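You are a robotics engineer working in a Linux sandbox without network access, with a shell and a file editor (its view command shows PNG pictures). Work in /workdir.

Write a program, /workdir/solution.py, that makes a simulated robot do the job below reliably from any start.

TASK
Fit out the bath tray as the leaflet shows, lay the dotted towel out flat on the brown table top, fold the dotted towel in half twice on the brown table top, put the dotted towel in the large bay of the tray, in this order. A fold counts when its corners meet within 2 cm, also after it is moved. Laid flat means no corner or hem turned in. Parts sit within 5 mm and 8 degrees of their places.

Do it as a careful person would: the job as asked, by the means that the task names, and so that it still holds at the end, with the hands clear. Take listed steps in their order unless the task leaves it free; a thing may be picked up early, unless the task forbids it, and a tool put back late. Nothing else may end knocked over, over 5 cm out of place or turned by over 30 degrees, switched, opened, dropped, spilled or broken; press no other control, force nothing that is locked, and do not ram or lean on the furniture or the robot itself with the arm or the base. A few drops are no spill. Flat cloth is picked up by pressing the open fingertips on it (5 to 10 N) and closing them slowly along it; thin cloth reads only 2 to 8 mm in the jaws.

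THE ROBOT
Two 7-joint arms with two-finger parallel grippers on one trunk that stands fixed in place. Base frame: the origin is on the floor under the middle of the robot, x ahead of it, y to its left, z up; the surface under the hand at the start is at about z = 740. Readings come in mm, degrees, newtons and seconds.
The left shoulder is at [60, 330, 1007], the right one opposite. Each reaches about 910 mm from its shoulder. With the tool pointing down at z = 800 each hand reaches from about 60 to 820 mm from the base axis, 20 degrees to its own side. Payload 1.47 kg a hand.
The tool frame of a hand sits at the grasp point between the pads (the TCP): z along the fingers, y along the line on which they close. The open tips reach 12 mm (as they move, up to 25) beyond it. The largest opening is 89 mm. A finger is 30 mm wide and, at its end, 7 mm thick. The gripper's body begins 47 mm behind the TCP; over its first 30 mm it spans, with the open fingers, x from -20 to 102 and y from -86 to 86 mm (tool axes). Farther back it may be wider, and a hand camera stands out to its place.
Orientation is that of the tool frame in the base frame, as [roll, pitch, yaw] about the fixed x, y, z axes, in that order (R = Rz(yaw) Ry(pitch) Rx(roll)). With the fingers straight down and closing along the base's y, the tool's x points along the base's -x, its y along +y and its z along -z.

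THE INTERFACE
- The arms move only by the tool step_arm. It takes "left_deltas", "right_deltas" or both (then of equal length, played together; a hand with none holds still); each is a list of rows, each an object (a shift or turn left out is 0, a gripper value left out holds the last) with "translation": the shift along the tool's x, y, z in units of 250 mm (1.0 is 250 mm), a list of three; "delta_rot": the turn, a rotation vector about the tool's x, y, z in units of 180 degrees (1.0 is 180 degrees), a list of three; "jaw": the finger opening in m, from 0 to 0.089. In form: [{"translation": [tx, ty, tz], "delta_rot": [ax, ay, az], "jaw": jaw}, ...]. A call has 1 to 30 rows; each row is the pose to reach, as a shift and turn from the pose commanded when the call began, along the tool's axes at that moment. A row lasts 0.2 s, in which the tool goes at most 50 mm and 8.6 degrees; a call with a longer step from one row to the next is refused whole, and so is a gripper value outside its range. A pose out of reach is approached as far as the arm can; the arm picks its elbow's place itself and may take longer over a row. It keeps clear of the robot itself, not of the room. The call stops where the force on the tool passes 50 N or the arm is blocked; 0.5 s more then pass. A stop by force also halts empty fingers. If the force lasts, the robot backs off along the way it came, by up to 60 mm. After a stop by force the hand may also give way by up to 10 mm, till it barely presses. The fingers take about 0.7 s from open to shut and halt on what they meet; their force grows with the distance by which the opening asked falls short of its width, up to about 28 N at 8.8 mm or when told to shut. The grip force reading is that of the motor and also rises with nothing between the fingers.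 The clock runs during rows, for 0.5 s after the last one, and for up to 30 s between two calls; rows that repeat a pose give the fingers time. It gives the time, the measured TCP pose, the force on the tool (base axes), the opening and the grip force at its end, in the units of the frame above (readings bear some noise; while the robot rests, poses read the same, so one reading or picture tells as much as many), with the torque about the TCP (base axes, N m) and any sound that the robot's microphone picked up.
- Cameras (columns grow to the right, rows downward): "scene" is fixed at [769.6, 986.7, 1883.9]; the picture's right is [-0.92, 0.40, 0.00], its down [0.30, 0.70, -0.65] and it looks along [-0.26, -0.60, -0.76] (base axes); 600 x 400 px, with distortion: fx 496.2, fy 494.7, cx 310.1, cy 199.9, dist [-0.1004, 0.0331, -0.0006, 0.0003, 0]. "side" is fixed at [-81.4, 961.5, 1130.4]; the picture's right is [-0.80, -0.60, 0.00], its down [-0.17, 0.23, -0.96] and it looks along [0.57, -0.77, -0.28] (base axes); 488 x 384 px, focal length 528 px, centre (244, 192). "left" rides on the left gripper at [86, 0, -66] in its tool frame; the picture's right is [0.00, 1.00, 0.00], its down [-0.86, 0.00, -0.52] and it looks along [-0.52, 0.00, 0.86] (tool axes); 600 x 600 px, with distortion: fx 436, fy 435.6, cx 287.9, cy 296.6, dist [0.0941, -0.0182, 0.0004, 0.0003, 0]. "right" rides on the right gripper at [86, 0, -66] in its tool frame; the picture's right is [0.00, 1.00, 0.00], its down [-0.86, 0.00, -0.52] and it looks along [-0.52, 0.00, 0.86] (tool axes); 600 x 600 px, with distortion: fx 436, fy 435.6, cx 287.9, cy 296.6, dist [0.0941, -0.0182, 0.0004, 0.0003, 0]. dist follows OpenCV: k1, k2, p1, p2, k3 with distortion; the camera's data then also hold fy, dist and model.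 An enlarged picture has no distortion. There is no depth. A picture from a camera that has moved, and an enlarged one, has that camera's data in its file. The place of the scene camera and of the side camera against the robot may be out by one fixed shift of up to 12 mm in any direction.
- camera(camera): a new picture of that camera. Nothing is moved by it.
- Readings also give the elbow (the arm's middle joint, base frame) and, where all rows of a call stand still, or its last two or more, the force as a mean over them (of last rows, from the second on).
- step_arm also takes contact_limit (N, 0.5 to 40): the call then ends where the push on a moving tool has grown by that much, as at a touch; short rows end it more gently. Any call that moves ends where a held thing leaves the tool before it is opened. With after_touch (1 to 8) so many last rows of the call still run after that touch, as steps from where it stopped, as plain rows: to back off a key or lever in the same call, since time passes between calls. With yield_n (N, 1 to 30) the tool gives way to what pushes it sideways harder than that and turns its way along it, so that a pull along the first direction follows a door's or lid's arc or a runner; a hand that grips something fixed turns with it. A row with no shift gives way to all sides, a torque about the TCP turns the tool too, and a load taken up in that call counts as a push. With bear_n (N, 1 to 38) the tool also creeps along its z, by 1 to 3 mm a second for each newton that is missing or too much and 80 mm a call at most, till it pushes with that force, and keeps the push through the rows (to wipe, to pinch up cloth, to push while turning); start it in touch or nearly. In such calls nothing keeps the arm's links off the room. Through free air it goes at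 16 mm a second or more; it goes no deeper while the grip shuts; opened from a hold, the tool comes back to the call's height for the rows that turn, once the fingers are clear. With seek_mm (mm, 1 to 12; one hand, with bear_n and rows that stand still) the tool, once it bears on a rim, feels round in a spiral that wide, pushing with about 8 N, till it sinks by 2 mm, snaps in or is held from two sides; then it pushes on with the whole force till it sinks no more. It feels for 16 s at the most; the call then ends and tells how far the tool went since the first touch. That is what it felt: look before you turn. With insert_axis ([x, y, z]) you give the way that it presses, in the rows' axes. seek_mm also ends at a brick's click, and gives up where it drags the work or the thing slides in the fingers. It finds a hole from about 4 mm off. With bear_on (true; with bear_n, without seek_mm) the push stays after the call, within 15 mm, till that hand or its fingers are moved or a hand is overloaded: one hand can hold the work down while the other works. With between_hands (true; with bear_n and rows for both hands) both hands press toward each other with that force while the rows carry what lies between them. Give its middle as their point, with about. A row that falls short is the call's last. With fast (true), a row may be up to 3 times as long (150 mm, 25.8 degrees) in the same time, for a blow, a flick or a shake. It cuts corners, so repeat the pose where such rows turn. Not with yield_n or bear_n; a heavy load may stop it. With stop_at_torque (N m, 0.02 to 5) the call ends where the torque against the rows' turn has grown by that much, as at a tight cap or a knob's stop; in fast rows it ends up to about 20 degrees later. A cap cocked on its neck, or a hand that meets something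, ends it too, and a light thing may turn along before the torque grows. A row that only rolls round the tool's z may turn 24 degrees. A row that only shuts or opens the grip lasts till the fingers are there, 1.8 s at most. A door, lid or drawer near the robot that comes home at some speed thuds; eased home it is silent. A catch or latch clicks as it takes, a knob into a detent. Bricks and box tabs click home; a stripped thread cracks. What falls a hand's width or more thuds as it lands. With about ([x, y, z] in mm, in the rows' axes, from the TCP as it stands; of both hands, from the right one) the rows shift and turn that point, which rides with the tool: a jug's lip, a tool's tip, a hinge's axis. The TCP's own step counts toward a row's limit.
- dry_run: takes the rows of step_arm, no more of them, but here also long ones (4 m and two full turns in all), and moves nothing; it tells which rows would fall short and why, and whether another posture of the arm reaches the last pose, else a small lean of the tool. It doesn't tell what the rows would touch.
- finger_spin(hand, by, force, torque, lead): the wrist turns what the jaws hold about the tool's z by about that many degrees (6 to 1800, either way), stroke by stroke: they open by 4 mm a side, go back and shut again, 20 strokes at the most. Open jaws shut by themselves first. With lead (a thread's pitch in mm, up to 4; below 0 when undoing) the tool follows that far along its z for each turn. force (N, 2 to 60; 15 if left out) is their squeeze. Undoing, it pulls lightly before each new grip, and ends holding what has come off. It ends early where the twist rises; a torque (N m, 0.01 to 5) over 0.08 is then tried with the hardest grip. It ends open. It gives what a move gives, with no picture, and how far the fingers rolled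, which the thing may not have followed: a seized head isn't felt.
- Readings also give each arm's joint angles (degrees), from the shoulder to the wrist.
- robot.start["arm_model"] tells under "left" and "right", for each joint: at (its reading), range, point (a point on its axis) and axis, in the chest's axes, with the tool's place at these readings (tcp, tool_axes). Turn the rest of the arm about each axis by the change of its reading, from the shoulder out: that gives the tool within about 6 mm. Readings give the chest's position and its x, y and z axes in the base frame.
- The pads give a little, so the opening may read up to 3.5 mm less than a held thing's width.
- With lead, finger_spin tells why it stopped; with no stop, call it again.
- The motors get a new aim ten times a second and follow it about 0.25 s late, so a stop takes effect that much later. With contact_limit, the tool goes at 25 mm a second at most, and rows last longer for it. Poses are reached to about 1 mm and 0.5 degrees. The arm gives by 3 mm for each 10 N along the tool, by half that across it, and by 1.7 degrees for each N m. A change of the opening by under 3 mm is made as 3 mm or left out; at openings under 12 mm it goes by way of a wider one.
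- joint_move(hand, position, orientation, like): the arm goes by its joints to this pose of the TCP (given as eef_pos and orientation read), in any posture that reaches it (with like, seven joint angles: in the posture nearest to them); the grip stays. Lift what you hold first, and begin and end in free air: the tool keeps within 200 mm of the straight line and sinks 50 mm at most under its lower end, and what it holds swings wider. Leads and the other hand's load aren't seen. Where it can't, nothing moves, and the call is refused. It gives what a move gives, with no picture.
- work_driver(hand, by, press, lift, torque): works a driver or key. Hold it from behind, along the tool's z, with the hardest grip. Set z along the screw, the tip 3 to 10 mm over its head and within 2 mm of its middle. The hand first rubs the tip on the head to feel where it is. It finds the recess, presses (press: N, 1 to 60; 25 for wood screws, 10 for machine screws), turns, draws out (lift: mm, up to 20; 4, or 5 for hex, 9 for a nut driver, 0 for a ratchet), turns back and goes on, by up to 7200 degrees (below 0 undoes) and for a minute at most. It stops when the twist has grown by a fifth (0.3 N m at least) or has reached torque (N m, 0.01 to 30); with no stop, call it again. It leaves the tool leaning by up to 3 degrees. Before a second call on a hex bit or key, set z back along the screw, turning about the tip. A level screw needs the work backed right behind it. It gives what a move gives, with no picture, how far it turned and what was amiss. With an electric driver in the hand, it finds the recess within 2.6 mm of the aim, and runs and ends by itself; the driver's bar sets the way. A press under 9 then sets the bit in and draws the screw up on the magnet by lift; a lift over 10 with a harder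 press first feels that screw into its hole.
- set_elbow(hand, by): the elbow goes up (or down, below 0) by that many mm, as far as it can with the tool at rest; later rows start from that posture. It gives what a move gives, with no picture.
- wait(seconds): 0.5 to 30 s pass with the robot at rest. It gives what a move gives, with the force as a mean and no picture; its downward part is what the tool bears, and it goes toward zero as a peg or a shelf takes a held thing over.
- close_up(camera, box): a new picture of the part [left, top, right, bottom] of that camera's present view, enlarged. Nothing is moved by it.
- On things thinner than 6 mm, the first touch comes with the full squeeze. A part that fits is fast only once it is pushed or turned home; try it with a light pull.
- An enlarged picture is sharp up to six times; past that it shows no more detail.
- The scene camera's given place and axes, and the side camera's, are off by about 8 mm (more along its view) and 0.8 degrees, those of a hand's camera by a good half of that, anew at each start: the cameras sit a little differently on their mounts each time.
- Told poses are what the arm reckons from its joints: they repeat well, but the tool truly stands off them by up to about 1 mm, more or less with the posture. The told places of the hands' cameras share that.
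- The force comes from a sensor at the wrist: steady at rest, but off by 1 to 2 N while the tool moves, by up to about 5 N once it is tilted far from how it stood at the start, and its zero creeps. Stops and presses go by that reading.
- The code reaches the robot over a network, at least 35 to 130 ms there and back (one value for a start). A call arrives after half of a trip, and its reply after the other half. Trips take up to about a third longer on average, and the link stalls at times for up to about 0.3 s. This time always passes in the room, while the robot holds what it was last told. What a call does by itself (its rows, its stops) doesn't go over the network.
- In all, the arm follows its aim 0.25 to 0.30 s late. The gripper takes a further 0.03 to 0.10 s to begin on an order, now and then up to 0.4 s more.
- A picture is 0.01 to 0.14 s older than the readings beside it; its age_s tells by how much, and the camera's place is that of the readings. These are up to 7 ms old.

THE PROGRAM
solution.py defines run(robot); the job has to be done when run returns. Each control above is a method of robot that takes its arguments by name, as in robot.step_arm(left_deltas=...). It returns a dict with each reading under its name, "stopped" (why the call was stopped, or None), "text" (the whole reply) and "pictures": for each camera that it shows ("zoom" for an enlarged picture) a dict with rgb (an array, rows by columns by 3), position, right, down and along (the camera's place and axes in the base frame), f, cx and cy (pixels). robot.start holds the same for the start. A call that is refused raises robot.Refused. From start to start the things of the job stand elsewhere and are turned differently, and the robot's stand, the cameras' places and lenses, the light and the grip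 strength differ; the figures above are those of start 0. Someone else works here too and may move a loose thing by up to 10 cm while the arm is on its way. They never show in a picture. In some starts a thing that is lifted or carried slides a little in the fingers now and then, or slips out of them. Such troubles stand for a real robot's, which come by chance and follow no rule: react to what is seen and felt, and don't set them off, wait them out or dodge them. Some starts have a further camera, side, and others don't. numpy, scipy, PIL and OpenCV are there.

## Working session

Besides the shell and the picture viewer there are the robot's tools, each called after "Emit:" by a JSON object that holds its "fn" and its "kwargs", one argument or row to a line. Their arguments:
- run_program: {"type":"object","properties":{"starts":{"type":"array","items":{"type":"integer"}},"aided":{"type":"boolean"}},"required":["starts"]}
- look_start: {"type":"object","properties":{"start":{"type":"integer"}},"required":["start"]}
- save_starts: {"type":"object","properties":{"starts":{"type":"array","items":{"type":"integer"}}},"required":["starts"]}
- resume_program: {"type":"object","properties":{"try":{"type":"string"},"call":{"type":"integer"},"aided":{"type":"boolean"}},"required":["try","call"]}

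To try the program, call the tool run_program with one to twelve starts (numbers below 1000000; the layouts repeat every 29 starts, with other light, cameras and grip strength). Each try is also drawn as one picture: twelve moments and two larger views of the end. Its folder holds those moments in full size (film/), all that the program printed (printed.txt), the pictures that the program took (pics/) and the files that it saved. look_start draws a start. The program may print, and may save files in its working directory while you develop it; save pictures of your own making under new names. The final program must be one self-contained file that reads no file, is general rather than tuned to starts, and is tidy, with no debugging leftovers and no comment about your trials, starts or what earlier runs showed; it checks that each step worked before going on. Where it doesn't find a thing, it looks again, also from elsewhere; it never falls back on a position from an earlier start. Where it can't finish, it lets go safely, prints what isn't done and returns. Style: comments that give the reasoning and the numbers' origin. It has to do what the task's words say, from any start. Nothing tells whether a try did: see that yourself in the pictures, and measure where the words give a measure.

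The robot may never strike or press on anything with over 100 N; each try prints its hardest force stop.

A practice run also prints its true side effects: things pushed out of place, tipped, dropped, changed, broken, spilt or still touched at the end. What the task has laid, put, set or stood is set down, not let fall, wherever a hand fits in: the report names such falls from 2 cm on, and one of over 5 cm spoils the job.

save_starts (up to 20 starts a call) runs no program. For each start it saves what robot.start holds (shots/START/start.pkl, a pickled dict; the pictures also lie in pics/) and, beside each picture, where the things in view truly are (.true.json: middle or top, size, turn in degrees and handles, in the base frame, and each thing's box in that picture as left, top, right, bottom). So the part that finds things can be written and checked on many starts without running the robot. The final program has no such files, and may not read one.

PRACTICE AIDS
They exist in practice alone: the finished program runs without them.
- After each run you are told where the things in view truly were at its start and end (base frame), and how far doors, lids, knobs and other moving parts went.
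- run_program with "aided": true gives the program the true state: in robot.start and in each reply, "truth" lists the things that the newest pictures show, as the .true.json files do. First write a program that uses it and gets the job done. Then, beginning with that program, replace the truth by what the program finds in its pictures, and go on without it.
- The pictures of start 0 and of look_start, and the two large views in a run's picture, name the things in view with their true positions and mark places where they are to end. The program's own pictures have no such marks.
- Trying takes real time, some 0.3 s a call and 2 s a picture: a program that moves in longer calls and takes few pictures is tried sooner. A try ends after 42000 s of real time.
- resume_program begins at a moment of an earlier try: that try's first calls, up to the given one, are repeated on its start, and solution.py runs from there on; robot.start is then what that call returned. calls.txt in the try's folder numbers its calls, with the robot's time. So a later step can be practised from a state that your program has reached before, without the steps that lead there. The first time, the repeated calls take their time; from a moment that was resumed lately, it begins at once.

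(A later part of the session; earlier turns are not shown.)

```bash
cd /workdir && ls runs/018_start25 | head -50 && cat exp/r4.py && wc -l src/*.py
```

```text
calls.txt
film
film.png
log.txt
pics
printed.txt
solution.py
views
z_hung1_scene.png
z_hung1_side.png
z_hung2_scene.png
z_hung2_side.png
z_laid2_scene.png
z_laid2_side.png
z_quarter_scene.png
z_quarter_side.png
def run(robot):
    global ZOOM
    cell, f = resumed(robot, '016' if START == 18 else '012')
    F = f.overview(520).frame(); print('PEEK frame', F); P = np.array([t.place for t in F])
    f.aim = lambda pinch, leeway: (cell.travel(pinch.hand, pinch.hover, OPEN), pinch)[1]
    R, L = P[0::2].mean(0), P[1::2].mean(0)
    if START == 18: L[0] -= 16
    ly = unit(L - R); ax = ly[::-1] * [1, -1]; span = norm(L - R) - 50
    f.take(Pinch('right', Tip(R + 25 * ly, ax), -1, 31, ridge=True), Pinch('left', Tip(L - 25 * ly, ax), 1, 31, ridge=True))
    yc = max(0, cell.things[TRAY].centre[1] + 143 + 260); ways = {}
    for h in SIDE:
        ways[h] = [lifted_to(cell.pose(h), TABLE + 185)] + trail(h, np.array([cell.table_edge + 70, yc + SIDE[h] * span / 2]), -AHEAD, 130, 90 * SIDE[h])
    f.carry({h: w[:2] for h, w in ways.items()}, 25); pk(cell, 'hung1'); f.carry({h: w[2:] for h, w in ways.items()}, 30)
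    f.let_go({h: -AHEAD for h in SIDE}, 3); f.centre = np.array([cell.table_edge + 120, yc]); f.folds = 1
    P = np.array([t.place for t in f.overview(480).frame()]); print('PEEK frame', P); closeups(f, P[2:]); cell.park('left')
    ZOOM = 150
    f.take(Pinch('right', Tip(P.mean(0), P[1::2].mean(0) - P.mean(0)), 1, 31, ridge=True))
    w = [lifted_to(cell.pose('right'), TABLE + 230)] + trail('right', P.mean(0) + [0, -110], -LEFTWARD, 175, -180, thick=12)
    f.carry({'right': w[:2]}, 25); pk(cell, 'hung2'); f.carry({'right': w[2:]}, 30); pk(cell, 'laid2')
    cell.grip(50, 'right'); f.holds = {}; cell.move({'right': lifted_to(cell.pose('right'), 900)}); f.centre = P.mean(0) + [0, -40]; f.folds = 2
    P = np.array([t.place for t in f.overview(340).frame()]); print('PEEK frame', P); pk(cell, 'quarter')
  213 src/a_rig.py
  146 src/b_models.py
  240 src/c_vision.py
   99 src/d_scene.py
  284 src/e_cell.py
  299 src/f_parts.py
  153 src/g_cloth.py
  415 src/h_towel.py
    9 src/z_run.py
 1858 total
```

```bash
cd /workdir && cat exp/r.py && cat tools/build.sh
```

```text
# ---- resume experiment helpers
def resumed(robot, run):
    cell = Cell(robot); load_state(cell, f'/workdir/runs/{run}_start{START}/state.pkl'); f = Folder(cell); f.folds = 0
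    f.centre = np.array(true('dotted towel')['centre'][:2], float); return cell, f
def peek(cell, tag):
    for cam in ('scene', 'left', 'right'):
        cell.call('camera', camera=cam)
        if true('dotted towel'): break
    print('PEEK', tag, _tw())
def tcorners(): return np.array(true('dotted towel')['own_corners'], float)
def stroke(cell, hand, place, inward, gap, start=60, end=-15, step=12):
    ps = [Pinch(hand, Tip(place, inward), fc, 36) for fc in (1, -1)]
    p = min(ps, key=lambda p: abs(p.pose[3] - cell.pose(hand)[3]) + 1000 * (1 - p.inward @ p.tip.inward)); h = p.pose[3]
    P = lambda d, z: tip_pose(hand, at_height(p.tip.bite(d), TABLE + z), h)
    cell.travel(hand, P(13, 120), 0); cell.look(hand)
    cell.move({hand: [P(start, 20), P(start, gap)]}); cell.move({hand: [P(end, gap)]}, step=step); cell.move({hand: [P(end, 30), P(13, 120)]}); cell.look(hand)
def _hung(self):
    for h in self.holds: self.cell.look(h)
    self.cell.call('camera', camera='side' if 'side' in _pickle.load(open(f'/workdir/shots/{START}/start.pkl', 'rb'))['pictures'] else 'scene'); print('PEEK hung', _tw())
Folder.hung = _hung
def closeups(f, places, z=5):
    for p in places: f.cell.look_at('left', at_height(p, TABLE + z), 200, 180, 15)
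def calibrate_left(cell):
    keep = dict(cell.things); cell.look('left'); cell.look_from('left', *LOOKOUTS['left'][0]); shapes = [k for k in (DISH, SOAP, GREEN, ORANGE) if true(k)]
    for k in shapes: cell.things[k] = Thing(k, true(k)['centre'], turn(UP * (true(k)['yaw'] + 90)))
    cell.calibrate('left', cell.circle_over('left', cell.things[DISH].centre, 290), shapes); cell.things = keep; print('PEEK mount', str(cell.cameras['left'].mount.round(3).tolist())); save_state(cell)
def pk(cell, tag):
    for cam in ('scene', 'side'):
        if cam in _pickle.load(open(f'/workdir/shots/{START}/start.pkl', 'rb'))['pictures']:
            pic = cell.call('camera', camera=cam)['pictures'][cam]
            t = true('dotted towel')
            if t:
                d = np.array(t['centre']) - pic['position']; u, v = (pic['f'] * (d @ pic[k]) / (d @ pic['along']) + pic[c] for k, c in (('right', 'cx'), ('down', 'cy'))); r = pic['f'] * ZOOM / norm(d); H, W = pic['rgb'].shape[:2]
                z = cell.call('close_up', camera=cam, box=[int(max(u - r, 0)), int(max(v - r, 0)), int(min(u + r, W)), int(min(v + r, H))])['pictures']['zoom']['rgb']
                cv2.imwrite(f'z_{tag}_{cam}.png', z[..., ::-1])
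    print('PEEK', tag, _tw())
ZOOM = 220
def trail(hand, end, way, drop, heading, base=TABLE, thick=8, extra=60):
    marks = [(drop + extra + 25, drop + 30), (drop * .8 + extra * .6, .8 * drop), (0.42 * drop + extra * .3, 0.38 * drop), (25, thick + 14), (0, thick)]
    return [tip_pose(hand, at_height(end - back * way, base + h), heading) for back, h in marks]
#!/bin/sh
# build.sh final | build.sh dev [experiment.py ...]
cd /workdir; mode=$1; shift
if [ "$mode" = final ]; then cat src/[a-z]_*.py > solution.py; else cat src/[a-z]_*.py "$@" tools/dev.py > solution.py; fi
python3 -m py_compile solution.py && wc -l solution.py
```

```bash
cd /workdir && python3 -c "
import cv2,numpy as np
rows=[]
for cam in ('scene','side'):
    r=[]
    for t in ('hung1','hung2','laid2','quarter'):
        im=cv2.imread(f'runs/018_start25/z_{t}_{cam}.png'); r.append(cv2.resize(im,(450,450),interpolation=cv2.INTER_AREA))
    rows.append(np.hstack(r))
cv2.imwrite('/tmp/v/b.png',np.vstack(rows))
"; ls runs/018_start25/views; cat tools/vs.py
```

```text
0.pkl
1.pkl
2.pkl
3.pkl
4.pkl
#!/usr/bin/env python3
"""vs.py cols w run n n n [run n n ...] : raw hand views"""
exec(open('/workdir/tools/vload.py').read())
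ims=[]; a,b=(int(k) for k in os.environ.get('CROP','60,500').split(','))
for t in sys.argv[3:]:
    if 'start' in t: d=t; continue
    v=view_of(d,int(t)); im=v.rgb.astype(np.uint8)[a:b,300-(b-a)//2:300+(b-a)//2].copy(); cv2.putText(im,f'{d[9:]} v{t} {v.s["hand"][0]}',(5,20),0,.6,(0,255,0),2); ims.append(im)
tile(ims,int(sys.argv[1]),'/tmp/v/a.png',int(sys.argv[2]))
```

View /tmp/v/b.png

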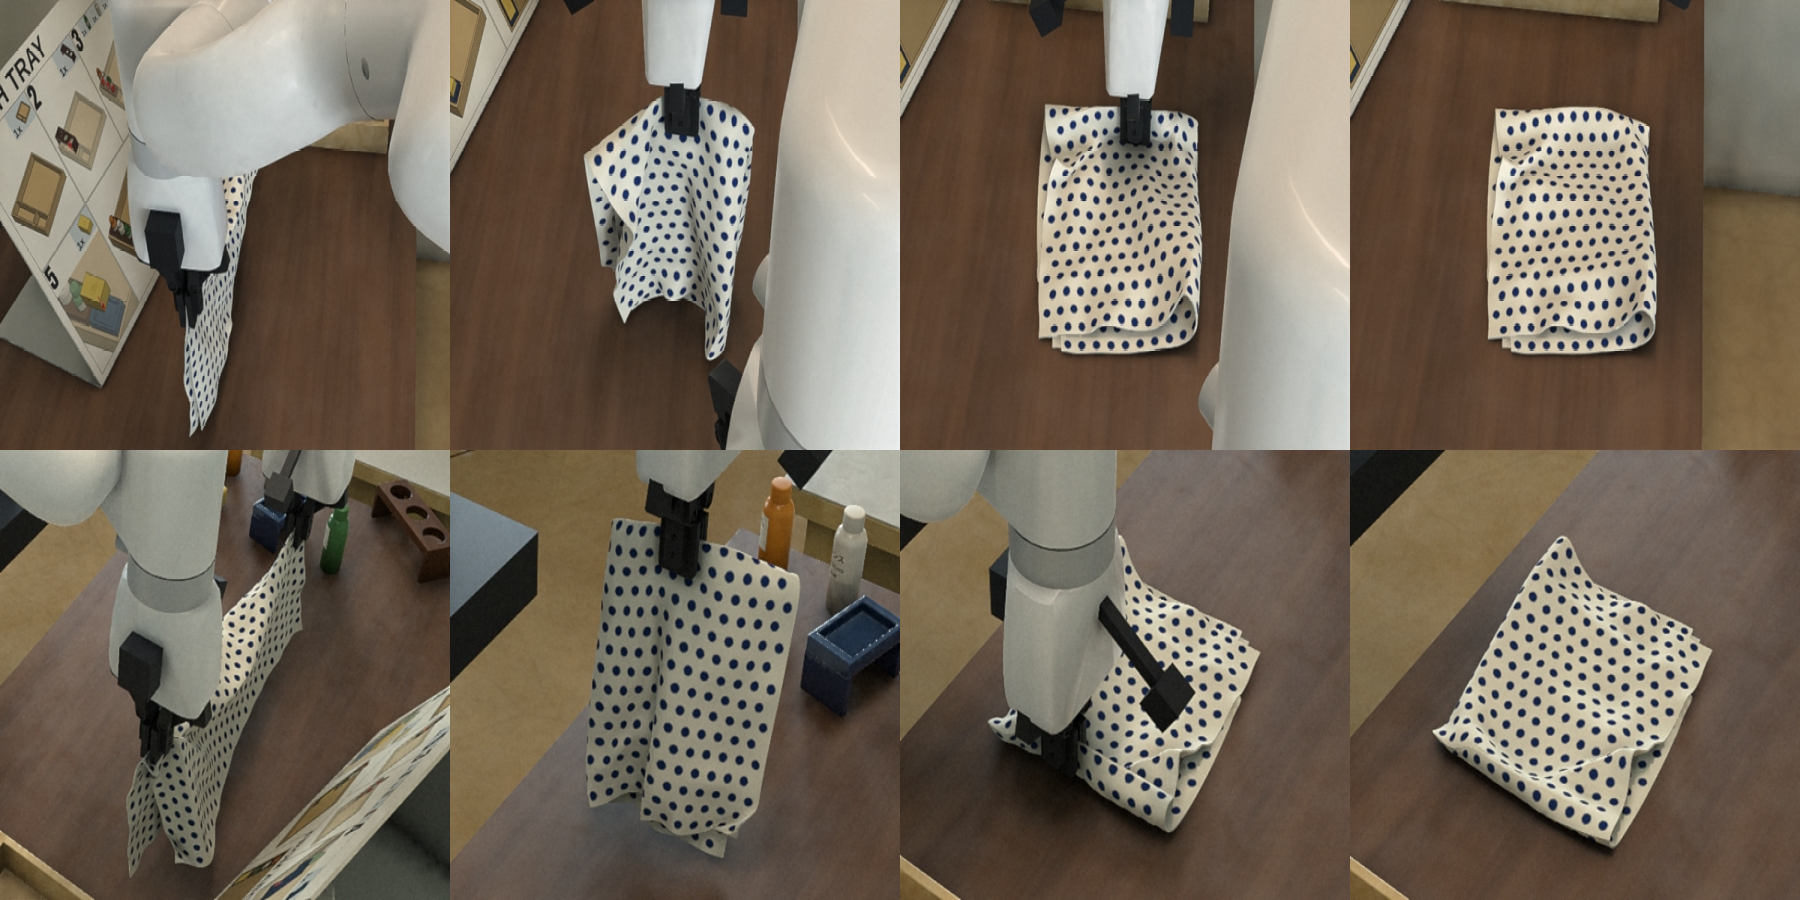

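```bash
cd /workdir && cat src/a_rig.py
```

```text
"""Fit out the bath tray, lay the dotted towel flat, fold it twice and stow it in the tray.

Everything is found with the two hand cameras: the fixed cameras stand anywhere in the room
and are often hidden by the arms. Lengths are in mm, angles in degrees, forces in N, and
places are in the base frame unless a comment says otherwise.
"""
import itertools

import cv2
import numpy as np
from scipy.optimize import least_squares
from scipy.spatial import cKDTree
from scipy.spatial.transform import Rotation

TABLE = 740.0                       # height of the table top, from the robot's description
SIDE = {'left': 1, 'right': -1}     # sign of y on each arm's own side
OTHER = {'left': 'right', 'right': 'left'}
UP = np.array([0.0, 0.0, 1.0])
OPEN = 89.0                         # the largest finger opening


class Trouble(Exception):
    """A step did not work; the caller looks again and tries anew."""


# ---------------------------------------------------------------------------------------------
# Geometry
# ---------------------------------------------------------------------------------------------

def norm(vector):
    return np.linalg.norm(vector, axis=-1)


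def unit(vector):
    vector = np.asarray(vector, float)
    return vector / (norm(vector)[..., None] + 1e-12)


def angle_of(vector):
    return np.degrees(np.arctan2(vector[1], vector[0]))


def toward(angle):
    """The level unit vector(s) at this angle from the base's x."""
    return np.stack([np.cos(np.radians(angle)), np.sin(np.radians(angle))], -1)


def wrap(angle, period=360):
    return (angle + period / 2) % period - period / 2


def turn(vector):
    """Rotation matrix for a rotation vector in degrees."""
    return cv2.Rodrigues(np.radians(np.asarray(vector, float)))[0]


def at_height(xy, z):
    """Level point(s), or the x and y of 3-D ones, put at height z."""
    xy = np.asarray(xy, float)[..., :2]
    return np.concatenate([xy, np.broadcast_to(z, xy.shape[:-1])[..., None]], -1)


def grid(*axes):
    return np.stack(np.meshgrid(*axes, indexing='ij'), -1).reshape(-1, len(axes)).astype(float)


# ---------------------------------------------------------------------------------------------
# The arms
#
# A pose is [x, y, z, heading, lean x, lean y]. The heading is the direction of the tool's -x
# (the way the hand camera looks) with the fingers down; the lean then tips the fingers toward
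# the base's x and y. Headings are not wrapped: they follow the last joint through its range.
# ---------------------------------------------------------------------------------------------

def tool_axes(pose):
    return turn([pose[5], -pose[4], 0]) @ turn(UP * pose[3]) @ np.diag([-1.0, 1.0, -1.0])


def pose_from(place, axes, near):
    """The pose with these tool axes whose heading is within half a turn of `near`."""
    lean = unit(axes[:2, 2]) * np.degrees(np.arccos(np.clip(-axes[2, 2], -1, 1)))
    heading = angle_of(-turn([-lean[1], lean[0], 0]) @ axes[:, 0])
    return np.array([*place, near + wrap(heading - near), *lean])


def shifted(pose, shift):
    return np.array([*(np.asarray(pose[:3]) + shift), *pose[3:]])


def lifted_to(pose, z):
    return np.array([pose[0], pose[1], z, *pose[3:]])


def tip_length(opening):
    """How far the tips reach past the TCP: they swing on 55 mm links, from 12 (open) to 25."""
    return np.sqrt(55 ** 2 - (opening / 2 - 9) ** 2) - 30


def shoulder(hand):
    return np.array([60.0, SIDE[hand] * 330.0, 1007.0])


def wrist_roll(hand, pose):
    """About the last joint's angle; it is 0 with the camera on the side away from the shoulder."""
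    return SIDE[hand] * (pose[3] - angle_of(pose[:3] - shoulder(hand))) - 180


def in_range(hand, pose):
    """The same pose, with the heading that lies within the last joint's one turn."""
    pose = np.array(pose, float)
    roll = wrist_roll(hand, pose)
    pose[3] += SIDE[hand] * (wrap(roll) - roll)
    return pose


def spare_reach(hand, pose):
    """How much farther the arm could stretch.

    From arm_model: the wrist's centre lies 247 behind the TCP and 76 to the shoulder's side of
    the tool's axis, and upper arm and forearm are 649 long together.
    """
    along = tool_axes(pose)[:, 2]
    back = shoulder(hand) - (pose[:3] - 247 * along)
    return 649 - norm(back - 76 * unit(back - along * (back @ along)))


def reachable(hand, pose):
    """Neither stretched out nor folded up, and 10 degrees short of the last joint's stops."""
    return 12 < spare_reach(hand, pose) < 505 and abs(wrist_roll(hand, pose)) < 165


class Arms:
    """Moves the hands through poses and keeps the latest readings."""

    def __init__(self, robot):
        self.robot = robot
        self.readings = robot.start

    def call(self, control, **arguments):
        try:
            reply = getattr(self.robot, control)(**arguments)
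        except self.robot.Refused as refusal:
            raise Trouble(f'{control} was refused: {refusal}') from refusal
        if 'left_eef_pos' in reply:
            self.readings = reply
        return reply

    def place(self, hand):
        return np.array(self.readings[hand + '_eef_pos'])

    def axes(self, hand):
        angles = self.readings[hand + '_orientation']
        return Rotation.from_euler('xyz', angles, degrees=True).as_matrix()

    def opening(self, hand):
        return self.readings[hand + '_gripper_width']

    def force(self, hand):
        return np.array(self.readings[hand + '_contact_force'])

    def pose(self, hand):
        roll = self.readings[hand + '_joint angles'][6]
        near = angle_of(self.place(hand) - shoulder(hand)) + SIDE[hand] * (180 + roll)
        return pose_from(self.place(hand), self.axes(hand), near)

    def row(self, hand, pose, opening):
        axes = self.axes(hand)
        spin = Rotation.from_matrix(axes.T @ tool_axes(pose)).as_rotvec() / np.pi
        row = {'translation': ((pose[:3] - self.place(hand)) @ axes / 250).tolist(),
               'delta_rot': spin.tolist()}
        if opening is not None:
            row['jaw'] = float(opening) / 1000
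        return row

    def play(self, paths, openings, **options):
        """Run one pose a row, 30 rows a call; gives the reason if the robot stopped early."""
        for first in range(0, len(openings), 30):
            part = slice(first, first + 30)
            rows = {hand + '_deltas': [self.row(hand, *aim)
                                       for aim in zip(path[part], openings[part])]
                    for hand, path in paths.items()}
            stopped = self.call('step_arm', **rows, **options)['stopped']
            if stopped:
                return stopped
        return None

    def glide(self, ways, step=45.0, opening=None, **options):
        """Move each hand in straight lines through its poses, the hands keeping in step.

        A row may go 50 mm and 8.6 degrees; the rest is room for the gap between the measured
        and the commanded pose.
        """
        ways = {hand: np.vstack([self.pose(hand), way]) for hand, way in ways.items()}
        legs = np.diff(list(ways.values()), axis=1)
        counts = np.maximum(norm(legs[..., :3]) / step,
                            (abs(legs[..., 3]) + norm(legs[..., 4:])) / 7.7).max(0)
        marks = np.concatenate([[0], np.cumsum(np.floor(counts) + 1)])
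        ticks = np.arange(1, marks[-1] + 1)
        paths = {hand: np.stack([np.interp(ticks, marks, column) for column in way.T], 1)
                 for hand, way in ways.items()}
        return self.play(paths, [opening] * len(ticks), **options)

    def move(self, ways, **options):
        """Glide, and insist on arriving."""
        stopped = self.glide(ways, **options)
        if stopped:
            raise Trouble(f'the move was stopped: {stopped}')
        for hand, way in ways.items():
            if norm(np.atleast_2d(way)[-1, :3] - self.place(hand)) > 12:
                raise Trouble(f'the {hand} hand fell short')

    def grip(self, opening, *hands):
        self.call('step_arm', **{hand + '_deltas': [{'jaw': opening / 1000}] for hand in hands})
```

```bash
cd /workdir && cat src/e_cell.py
```

```text
# ---------------------------------------------------------------------------------------------
# What stands where, and how to move and look among it
# ---------------------------------------------------------------------------------------------

PARTS = (SOAP, DISH, GREEN, ORANGE, PLAIN, STAND)   # easiest first: each one found is masked out
UPRIGHT = [np.eye(3)]

# Camera places and forward leans from which the hands see the table, well above the leaflet.
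LOOKOUTS = {'left': [((520, 330, 1220), 20), ((740, 420, 1200), 26), ((700, 160, 1200), 26)],
            'right': [((520, -330, 1220), 20), ((720, -200, 1200), 32)]}
MORE_LOOKOUTS = {'left': [((430, 520, 1150), 20), ((430, 120, 1150), 20), ((760, 300, 1120), 42)],
                 'right': [((500, -60, 1150), 20), ((620, -480, 1150), 26)]}


def is_sure(thing, strictness=1.0):
    """True matches score about 0.6 by their edges and as much again by their tint."""
    return thing is not None and thing.score > strictness * (0.72 if thing.shape.tint else 0.4)


def best_of(things):
    return max(filter(None, things), key=lambda thing: thing.score, default=None)


def camera_pose(hand, eye, heading, lean):
    """The pose that puts the hand's camera at `eye`."""
    pose = np.array([*eye, heading, *lean], float)
    return in_range(hand, shifted(pose, -tool_axes(pose) @ LENS))


def hand_blocks(opening):
    """Blocks round the fingertips, fingers, knuckles, body, camera and wrist (tool axes)."""
    tip, half = tip_length(opening), opening / 2
    return np.array([[(-15, -half - 12, tip - 40), (15, half + 12, tip)],
                     [(-18, -half - 22, tip - 50), (18, half + 22, tip - 40)],
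                     [(-20, -half - 42, -110), (20, half + 42, tip - 50)],
                     [(-25, -55, -110), (40, 55, -47)],
                     [(40, -27, -110), (108, 27, -47)],
                     [(-75, -55, -300), (60, 55, -110)]])


def hand_parts(pose, opening):
    """Points all over each of those blocks."""
    return [pose[:3] + grid(*np.linspace(low, high, 6).T) @ tool_axes(pose).T
            for low, high in hand_blocks(opening)]


def clearance(pose, opening, points):
    """The least gap between the hand and these points, or between its body and the table."""
    axes, blocks = tool_axes(pose), hand_blocks(opening)
    local = (points - pose[:3]) @ axes
    outside = np.maximum(blocks[:, :1] - local, local - blocks[:, 1:])
    lowest = pose[2] + (blocks[1:] * axes[2]).min(1).sum(1).min()
    return min(norm(np.maximum(outside, 0)).min(initial=500), lowest - TABLE)


class Cell(Arms):
    """The robot with its picture of the table."""

    def __init__(self, robot):
        super().__init__(robot)
        self.cameras = {hand: Camera() for hand in SIDE}
        self.things = {}                    # by shape, as last seen
        self.loads = {}                     # by hand: the part it holds, in the tool's axes
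        self.leaflet = np.empty((0, 3))
        self.heap = np.empty((0, 3))        # points over the crumpled towel
        self.table_edge = None

    # Moving ------------------------------------------------------------------------------------

    def obstacles(self, *but):
        skins = [thing.skin for shape, thing in self.things.items() if shape not in but]
        return np.vstack([self.leaflet, *skins])

    def hand_parts(self, hand):
        return hand_parts(self.pose(hand), self.opening(hand))

    def load_at(self, hand, pose):
        load, axes = self.loads[hand], tool_axes(pose)
        return Thing(load.shape, pose[:3] + axes @ load.centre, axes @ load.axes)

    def routes(self, hand, start, goal):
        """Ways from one pose to another: straight, then ever higher and farther round."""
        yield [goal]
        detours = ((0, 0), (-100, 0), (-50, 120), (-200, 0), (-50, 250), (80, 120))
        for (ahead, aside), rise in itertools.product(detours, (0, 45, 90, 150)):
            height = max(start[2], goal[2]) + rise
            first, last = lifted_to(start, height), lifted_to(goal, height)
            middle = (first[:3] + last[:3]) / 2 + [ahead, SIDE[hand] * aside, 0]
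            detour = [np.array([*middle, *end[3:]]) for end in (first, last)] if ahead else []
            yield [first, *detour, last, goal]
            if detour:
                yield [*detour, goal]
                yield [shifted((start + goal) / 2, [ahead, SIDE[hand] * aside, rise]), goal]

    def travel(self, hand, goal, opening=None):
        """Go through free air, by the first route that keeps the hand and its load clear."""
        points = np.vstack([self.obstacles(), self.heap, *self.hand_parts(OTHER[hand])])
        tree = cKDTree(points)
        widest = max(self.opening(hand), opening or 0)

        def gap(pose):
            if not 2 < spare_reach(hand, pose) < 518 or abs(wrist_roll(hand, pose)) > 175:
                return -50.0
            load = tree.query(self.load_at(hand, pose).skin)[0].min() if hand in self.loads else 99
            return min(clearance(pose, widest, points), load, 20)

        start = self.pose(hand)
        enough = min(max(gap(start), 3), gap(goal)) - 2
        best = (0, None)
        for route in self.routes(hand, start, goal):
            poses = [pose for a, b in zip([start, *route], route)
                     for pose in np.linspace(a, b, int(abs(b - a).max() / 20) + 2)[1:]]
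            best = max(best, (min(map(gap, poses)), route), key=lambda pair: pair[0])
            if best[0] >= enough:
                break
        if best[1] is None:
            raise Trouble(f'there is no clear way for the {hand} hand')
        self.move({hand: best[1]}, opening=opening)

    def park(self, hand):
        """Wait out on the arm's own side, out of the other hand's way and sight."""
        bearing = SIDE[hand] * 35
        roll = np.clip(wrist_roll(hand, self.pose(hand)), -120, 120)
        place = at_height(shoulder(hand)[:2] + 370 * toward(bearing), 1020)
        if norm(place - self.place(hand)) > 20:
            self.travel(hand, np.array([*place, bearing + SIDE[hand] * (180 + roll), 0, 0]), OPEN)

    # Looking -----------------------------------------------------------------------------------

    def look(self, hand):
        camera = self.cameras[hand]
        picture = self.call('camera', camera=hand)['pictures'][hand]
        view = View(picture, camera, self.place(hand), self.axes(hand), self.opening(hand))
        if camera.table_tones is None:
            # The upper half of the first view is mostly table, and what lies on it is paler.
            pixels = tones(blur(view.rgb[:300], 2)).reshape(-1, 3)
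            camera.table_tones = np.median(pixels[pixels[:, 2] < np.quantile(pixels[:, 2], 0.7)], 0)
        return view

    def look_from(self, hand, eye, lean):
        self.travel(hand, camera_pose(hand, eye, 180, (lean, 0)), OPEN)
        return self.look(hand)

    def look_at(self, hand, point, distance, heading, slant=31):
        """View a point from about this heading, `slant` degrees off the vertical."""
        points = np.vstack([self.obstacles(), self.heap, *self.hand_parts(OTHER[hand])])
        changes = grid(np.arange(-180, 180, 15), (0, -15, 15, -30), (0, 60, 120))
        for spin, tip, farther in sorted(changes, key=lambda change: abs(change) @ [1, 2, 0.5]):
            ahead = toward(heading + spin)
            way = toward(slant + tip)
            eye = point - (distance + farther) * np.array([*ahead * way[1], -way[0]])
            pose = camera_pose(hand, eye, heading + spin, ahead * (slant + tip - 31))
            if reachable(hand, pose) and clearance(pose, OPEN, points) > 20:
                self.travel(hand, pose, OPEN)
                return self.look(hand)
        raise Trouble(f'the {hand} hand cannot get a view of {np.round(point)}')

    def covers(self, shape):
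        """What may hide part of this shape from a camera above."""
        top = self.things[shape].skin[:, 2].max() if shape in self.things else TABLE
        others = [thing.skin for thing in self.things.values() if thing.shape is not shape]
        loads = [self.load_at(hand, self.pose(hand)).skin for hand in self.loads]
        return [skin for skin in others if skin[:, 2].max() > top + 3] + loads

    def recheck(self, view, shape):
        """Update a thing from this view, as it may have been moved; tells if it was found."""
        known, covers = self.things[shape], self.covers(shape)
        least = 0.3 if shape is TRAY else 0.6
        thing = confirm(view, known, 15, covers, least=least)
        if not is_sure(thing, 1.3):
            guess = known
            swing = min(shape.period / 2, 45) if abs(guess.axes[2, 2]) > 0.99 else 45
            for radius in (130, 40):
                guess = search(view, guess, radius, swing, 2.5 if shape is TRAY else 1.3, covers)
            thing = best_of([thing, confirm(view, guess, 8, covers)])
        if not is_sure(thing, 0.75 if norm(thing.centre - known.centre) < 8 else 1):
            return False
        for part in list(self.things.values()):
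            if shape is TRAY and part.sunk:
                self.things[part.shape] = part.riding(known, thing)
        self.things[shape] = thing
        return True

    def spot(self, views, shape, rests):
        """Search the table in these views for a part; tells if it was found."""
        self.things.pop(shape, None)
        low, high = np.array([self.table_edge, -700]), np.array([self.table_edge + 690, 740])
        covers = self.covers(shape) + [self.leaflet] * bool(len(self.leaflet))
        found = best_of(seek(view, shape, rests, low, high, covers) for view in views)
        if is_sure(found):
            self.things[shape] = found
        return shape in self.things

    def calibrate(self, hand, views, shapes):
        """Find how the camera truly sits on the hand: things stay put while the hand turns."""
        sightings = []
        for view in views:
            for shape in shapes:
                covers = self.covers(shape)
                if Sighting(view, self.things[shape], 1).share_in_sight > 0.3:
                    thing = confirm(view, self.things[shape], 30, covers, least=0.45)
                    if is_sure(thing):
                        sightings.append(Sighting(view, thing, 2.5, covers))
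            for _ in range(2 * bool(sightings)):
                things = [self.things[shape] for shape in shapes]
                self.things.update(zip(shapes, adjust(sightings, things, camera=view.camera)))
                sightings = [Sighting(each.view, self.things[each.thing.shape], 1.2,
                                      self.covers(each.thing.shape)) for each in sightings]

    def circle_over(self, hand, point, distance):
        """Views of one point from headings that lie far apart."""
        bearing = angle_of(point - shoulder(hand))
        return [self.look_at(hand, point, distance, bearing + SIDE[hand] * (180 + roll))
                for roll in (-140, -70, 10)]

    def survey(self):
        """Find the tray, the table's edge, the leaflet and the parts, and calibrate the cameras."""
        self.move({hand: lifted_to(self.pose(hand), 1100) for hand in SIDE}, opening=OPEN)
        views = {hand: [] for hand in SIDE}
        for hand in sorted(SIDE, key=lambda hand: SIDE[hand] * self.place(hand)[1]):
            eye, lean = LOOKOUTS[hand][0]
            pose = camera_pose(hand, eye, 180, (lean, 0))
            angles = Rotation.from_matrix(tool_axes(pose)).as_euler('xyz', degrees=True)
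            # By the joints, so that both arms begin elbow up with the last joint mid-range.
            self.call('joint_move', hand=hand, position=pose[:3].tolist(),
                      orientation=angles.tolist(), like=[0, -20, 0, 90, 0, 70, 0])
        for hand in ('right', 'left'):
            views[hand] = [self.look_from(hand, *lookout) for lookout in LOOKOUTS[hand]]
        self.find_tray(views['right'])
        tray = self.things[TRAY]
        every = views['left'] + views['right']
        nearest = tray.skin[:, 0].min()
        self.table_edge = find_table_edge(every, nearest - 20) or nearest
        self.find_leaflet(every)
        for shape in PARTS:
            self.spot(views['left'], shape, UPRIGHT)
        self.note_heap(every)

        parts = [shape for shape in PARTS if shape in self.things]
        if parts:
            handy = min((self.things[shape].centre for shape in parts),
                        key=lambda centre: norm(centre[:2] - (480, 330)))
            self.calibrate('left', views['left'] + self.circle_over('left', handy, 290), parts)
        self.park('left')
        self.calibrate('right', self.circle_over('right', tray.world([0, 80, 21]), 215), [TRAY])
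        self.find_leaflet(every)
        self.note_heap(every)

    def find_tray(self, views):
        more = (self.look_from('right', *lookout) for lookout in MORE_LOOKOUTS['right'])
        for view in itertools.chain(views, more):
            tray = search(view, Thing.on_table(TRAY, view.eye, UPRIGHT[0]), 240, 180, 3)
            self.things[TRAY] = confirm(view, tray, 12)
            if is_sure(self.things[TRAY]):
                return self.calibrate('right', [view], [TRAY])
        raise Trouble('the tray was not found')

    def find_leaflet(self, views):
        low, high = np.array([self.table_edge, -600]), np.array([self.table_edge + 690, 600])
        more = ([self.look_from(hand, *lookout) for lookout in MORE_LOOKOUTS[hand]]
                for hand in SIDE)
        for extra in itertools.chain([[]], more):
            views += extra
            leaflet = find_leaflet(views, low, high, [self.things[TRAY].skin])
            if leaflet is not None:
                self.leaflet = leaflet
                return
        raise Trouble('the leaflet was not found')

    def note_heap(self, views):
        """Mark where the crumpled towel lies: it rises to some 70 mm in its middle."""
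        votes = 0
        for view in views:
            plan = Plan(view, (self.table_edge, -600), (1000, 600), TABLE + 15, 1.5, [self.leaflet])
            votes = votes + plan.seen * (dotted_ground(plan) - 0.45)
        count, labels, stats, _ = cv2.connectedComponentsWithStats((votes > 0).astype(np.uint8))
        if count > 1:
            towel = labels == 1 + stats[1:, cv2.CC_STAT_AREA].argmax()
            towel = cv2.morphologyEx(towel.astype(np.uint8), cv2.MORPH_CLOSE, disc(14))
            depth = cv2.distanceTransform(cv2.dilate(towel, disc(3)), cv2.DIST_L2, 3)[::7, ::7]
            heights = TABLE + np.minimum(10 + 1.5 * plan.step * depth, 70)
            self.heap = at_height(plan.xy[::7, ::7], heights)[depth > 0]
```

```bash
cd /workdir && cat src/g_cloth.py
```

```text
# ---------------------------------------------------------------------------------------------
# Reading the towel
#
# Its dots stand in 30 rows parallel to the short hems, 13.7 apart both ways, every other row set
# off by half. Places on the cloth are (along the long hem, along the short hem) from a corner.
# A fold cuts through dots and a hem never does, which tells a corner from a mere point.
# ---------------------------------------------------------------------------------------------

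LONG, SHORT = 410.0, 320.0
HALF_PITCH = 6.83
GLARE = 1.5             # by how much the white cloth's outline seems to lie outside its hem


class CornerPattern:
    """The dots round a corner; the row along its short hem is a full one or an offset one."""

    def __init__(self, offset):
        steps = grid(range(-3, 10, 2), range(10))
        steps = steps[((steps[:, 0] // 2 + steps[:, 1] + offset) % 2 == 1) & (steps.sum(1) < 11)]
        dots = HALF_PITCH * steps[np.argsort(steps.max(1) + steps.sum(1) / 2)]
        self.dots = dots[dots.min(1) > 0]
        self.left_out = dots[(dots[:, 0] > 0) & (dots[:, 1] == 0)][:2]  # the hem would cut them
        self.beyond = dots[(dots[:, 0] < 0) & (dots[:, 1] > 0)][:5]

    def carry(self, found, places):
        """Where places on the cloth lie, going by the nearest of the dots found so far."""
        known = np.c_[self.dots[:found.shape[1]], np.ones(found.shape[1])]
        shares = []
        for place in places:
            weights = np.exp(-norm(known[:, :2] - place) / 9)
            shares.append([*place, 1] @ np.linalg.pinv(known * weights[:, None]) * weights)
        return np.array(shares) @ found

    def hems(self, found):
        """What a millimetre along either hem comes to on the table."""
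        known = self.dots[:found.shape[1]]
        return np.linalg.pinv(known - known.mean(0)) @ found


class Tip:
    """A place to take the towel by. A true corner has `hems`: its long and its short one's way."""

    def __init__(self, place, inward, hems=None, score=1.0, free=1.0):
        self.place, self.inward, self.hems = place, unit(inward), hems
        self.score = score      # how surely it is a corner
        self.free = free        # the share of bare table round it

    def bite(self, depth):
        return self.place + depth * self.inward


class Cloth:
    """The towel as one view shows it."""

    def __init__(self, view, centre, radius, z=TABLE + 3, covers=()):
        self.plan = plan = Plan(view, centre[:2] - radius, centre[:2] + radius, z, 0.6, covers)
        dots = dots_of(plan).astype(np.uint8)
        self.dots = plan.low + cv2.connectedComponentsWithStats(dots)[3][1:] * plan.step
        near = plan.seen & (cv2.distanceTransform(1 - dots, cv2.DIST_L2, 3) * plan.step < 13)
        red, blue = np.moveaxis(plan.tones[..., :2] + plan.tones[..., 2:], -1, 0)
        brightest = cv2.dilate(blur(blue, 1), disc(6 / plan.step))
        self.white = near & (blue > np.maximum(brightest - 0.5, 0.3))
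        self.mask = self.white | near & (blur(blue - red, 1) > 0.45)
        solid = cv2.morphologyEx(self.mask.astype(np.uint8), cv2.MORPH_CLOSE, disc(3))
        contours, _ = cv2.findContours(cv2.morphologyEx(solid, cv2.MORPH_OPEN, disc(3)),
                                       cv2.RETR_EXTERNAL, cv2.CHAIN_APPROX_NONE)
        contour = max(contours, key=cv2.contourArea, default=np.zeros((1, 1, 2), np.int32))
        self.area = cv2.contourArea(contour) * plan.step ** 2
        self.outline = plan.low + contour[:, 0] * plan.step
        inner_sight = cv2.erode(plan.seen.astype(np.uint8), disc(5), borderValue=0)
        self.cut = self.share(inner_sight, self.outline[None])[0] < 0.5

    def share(self, mask, points):
        return sample(mask.astype(np.float32), (points - self.plan.low) / self.plan.step)

    def match(self, pattern):
        """Try every three neighbouring dots as the first three of a corner.

        The pattern has to go on from them inward, and to end at both hems with a white margin.
        """
        tree = cKDTree(self.dots)
        near = tree.query(self.dots, 7)[1]
        found = np.vstack([self.dots[near[:, [0, *pair]]]
                           for pair in itertools.permutations(range(1, 7), 2)])
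        fit, weights = 0, 1 / pattern.dots[3:].sum(1)
        for place, weight in zip(pattern.dots[3:], weights / weights.sum()):
            guess = pattern.carry(found, [place])
            miss, index = tree.query(guess)
            found = np.hstack([found, np.where(miss[..., None] < 4.5, self.dots[index], guess)])
            fit = fit + weight * np.clip(1.4 - miss[:, 0] / 4, 0, 1)

        def beside_hems(mask, inset, line):
            return np.minimum(*[self.share(mask, pattern.carry(found, places)).mean(1)
                                for places in (grid([inset], line), grid(line, [inset]))])

        margin = beside_hems(self.white, 2.0, np.arange(3, 46, 2))
        free = beside_hems(self.plan.seen & ~self.mask, -5, np.arange(0, 30, 2))
        left_out = self.share(self.white, pattern.carry(found, pattern.left_out + [0, 2])).mean(1)
        goes_on = (tree.query(pattern.carry(found, pattern.beyond))[0] < 3).mean(1)
        hems = pattern.hems(found[:, :7])
        most, least = np.linalg.svd(hems, compute_uv=False).T
        regular = np.clip(2 * least - 0.6, 0, 1) * np.clip(4.6 - 3 * most, 0, 1)
        scores = fit * regular * margin * (0.5 + 0.5 * left_out) * np.minimum(1.2 - goes_on, 1)
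        places = pattern.carry(found, [(0, 0)])[:, 0]
        return [Tip(places[k], hems[k].sum(0), unit(hems[k]), scores[k], free[k])
                for k in np.flatnonzero(scores > 0.62)]

    def corners(self):
        """The true corners that lie open, on the table or on other cloth; the surest first."""
        corners = []
        if len(self.dots) > 12:
            matches = self.match(CornerPattern(0)) + self.match(CornerPattern(1))
            for corner in sorted(matches, key=lambda corner: -corner.score - corner.free):
                if all(norm(corner.place - other.place) > 20 for other in corners):
                    corners.append(corner)
        return corners

    def tips(self):
        """Corners that can be taken alone, then the outline's other sharp points."""
        tips = [corner for corner in self.corners() if corner.free > 0.8]
        arms = unit([np.roll(self.outline, way * 42, 0) - self.outline for way in (1, -1)])
        inward = unit(arms.sum(0))
        convex = self.share(self.mask, (self.outline + 8 * inward)[None])[0] > 0.5
        whole = ~(self.cut | np.roll(self.cut, 20) | np.roll(self.cut, -20))
        sharpness = np.where(convex & whole, (arms[0] * arms[1]).sum(1), -1)
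        for k in np.argsort(-sharpness)[:np.sum(sharpness > -0.75)]:
            if all(norm(self.outline[k] - other.place) > 30 for other in tips):
                tips.append(Tip(self.outline[k], inward[k], score=0.2 + 0.2 * sharpness[k]))
        return tips

    def box(self):
        """The corners of the least rectangle round it: near right, near left, far right, far left."""
        points = cv2.boxPoints(cv2.minAreaRect(self.outline.astype(np.float32))).astype(float)
        return np.array([max(points, key=lambda point: point @ way) for way in grid((-1, 1), (-1, 1))])

    def frame(self):
        """The same four as the hems give them, whatever has become of the corners themselves.

        Each is where the two sides' lines cross, fitted from 30 to 120 off it.
        """
        box, frame = self.box(), []
        for k, corner in enumerate(box):
            axes = unit(box[[k ^ 1, k ^ 2]] - corner)
            local, fits = (self.outline - corner) @ axes.T, []
            for along, across in (local.T, local.T[::-1]):
                side = (along > 30) & (along < 120) & (across < 0.5 * along + 10)
                fits.append(np.polyfit(along[side], across[side], 1) if side.sum() > 30 else (0, 30))
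            (slope_a, offset_a), (slope_b, offset_b) = fits
            crossing = np.linalg.solve([[-slope_a, 1], [1, -slope_b]], [offset_a, offset_b])
            frame.append(Tip(corner + (crossing + GLARE) @ axes, axes.sum(0), axes))
        return frame
```

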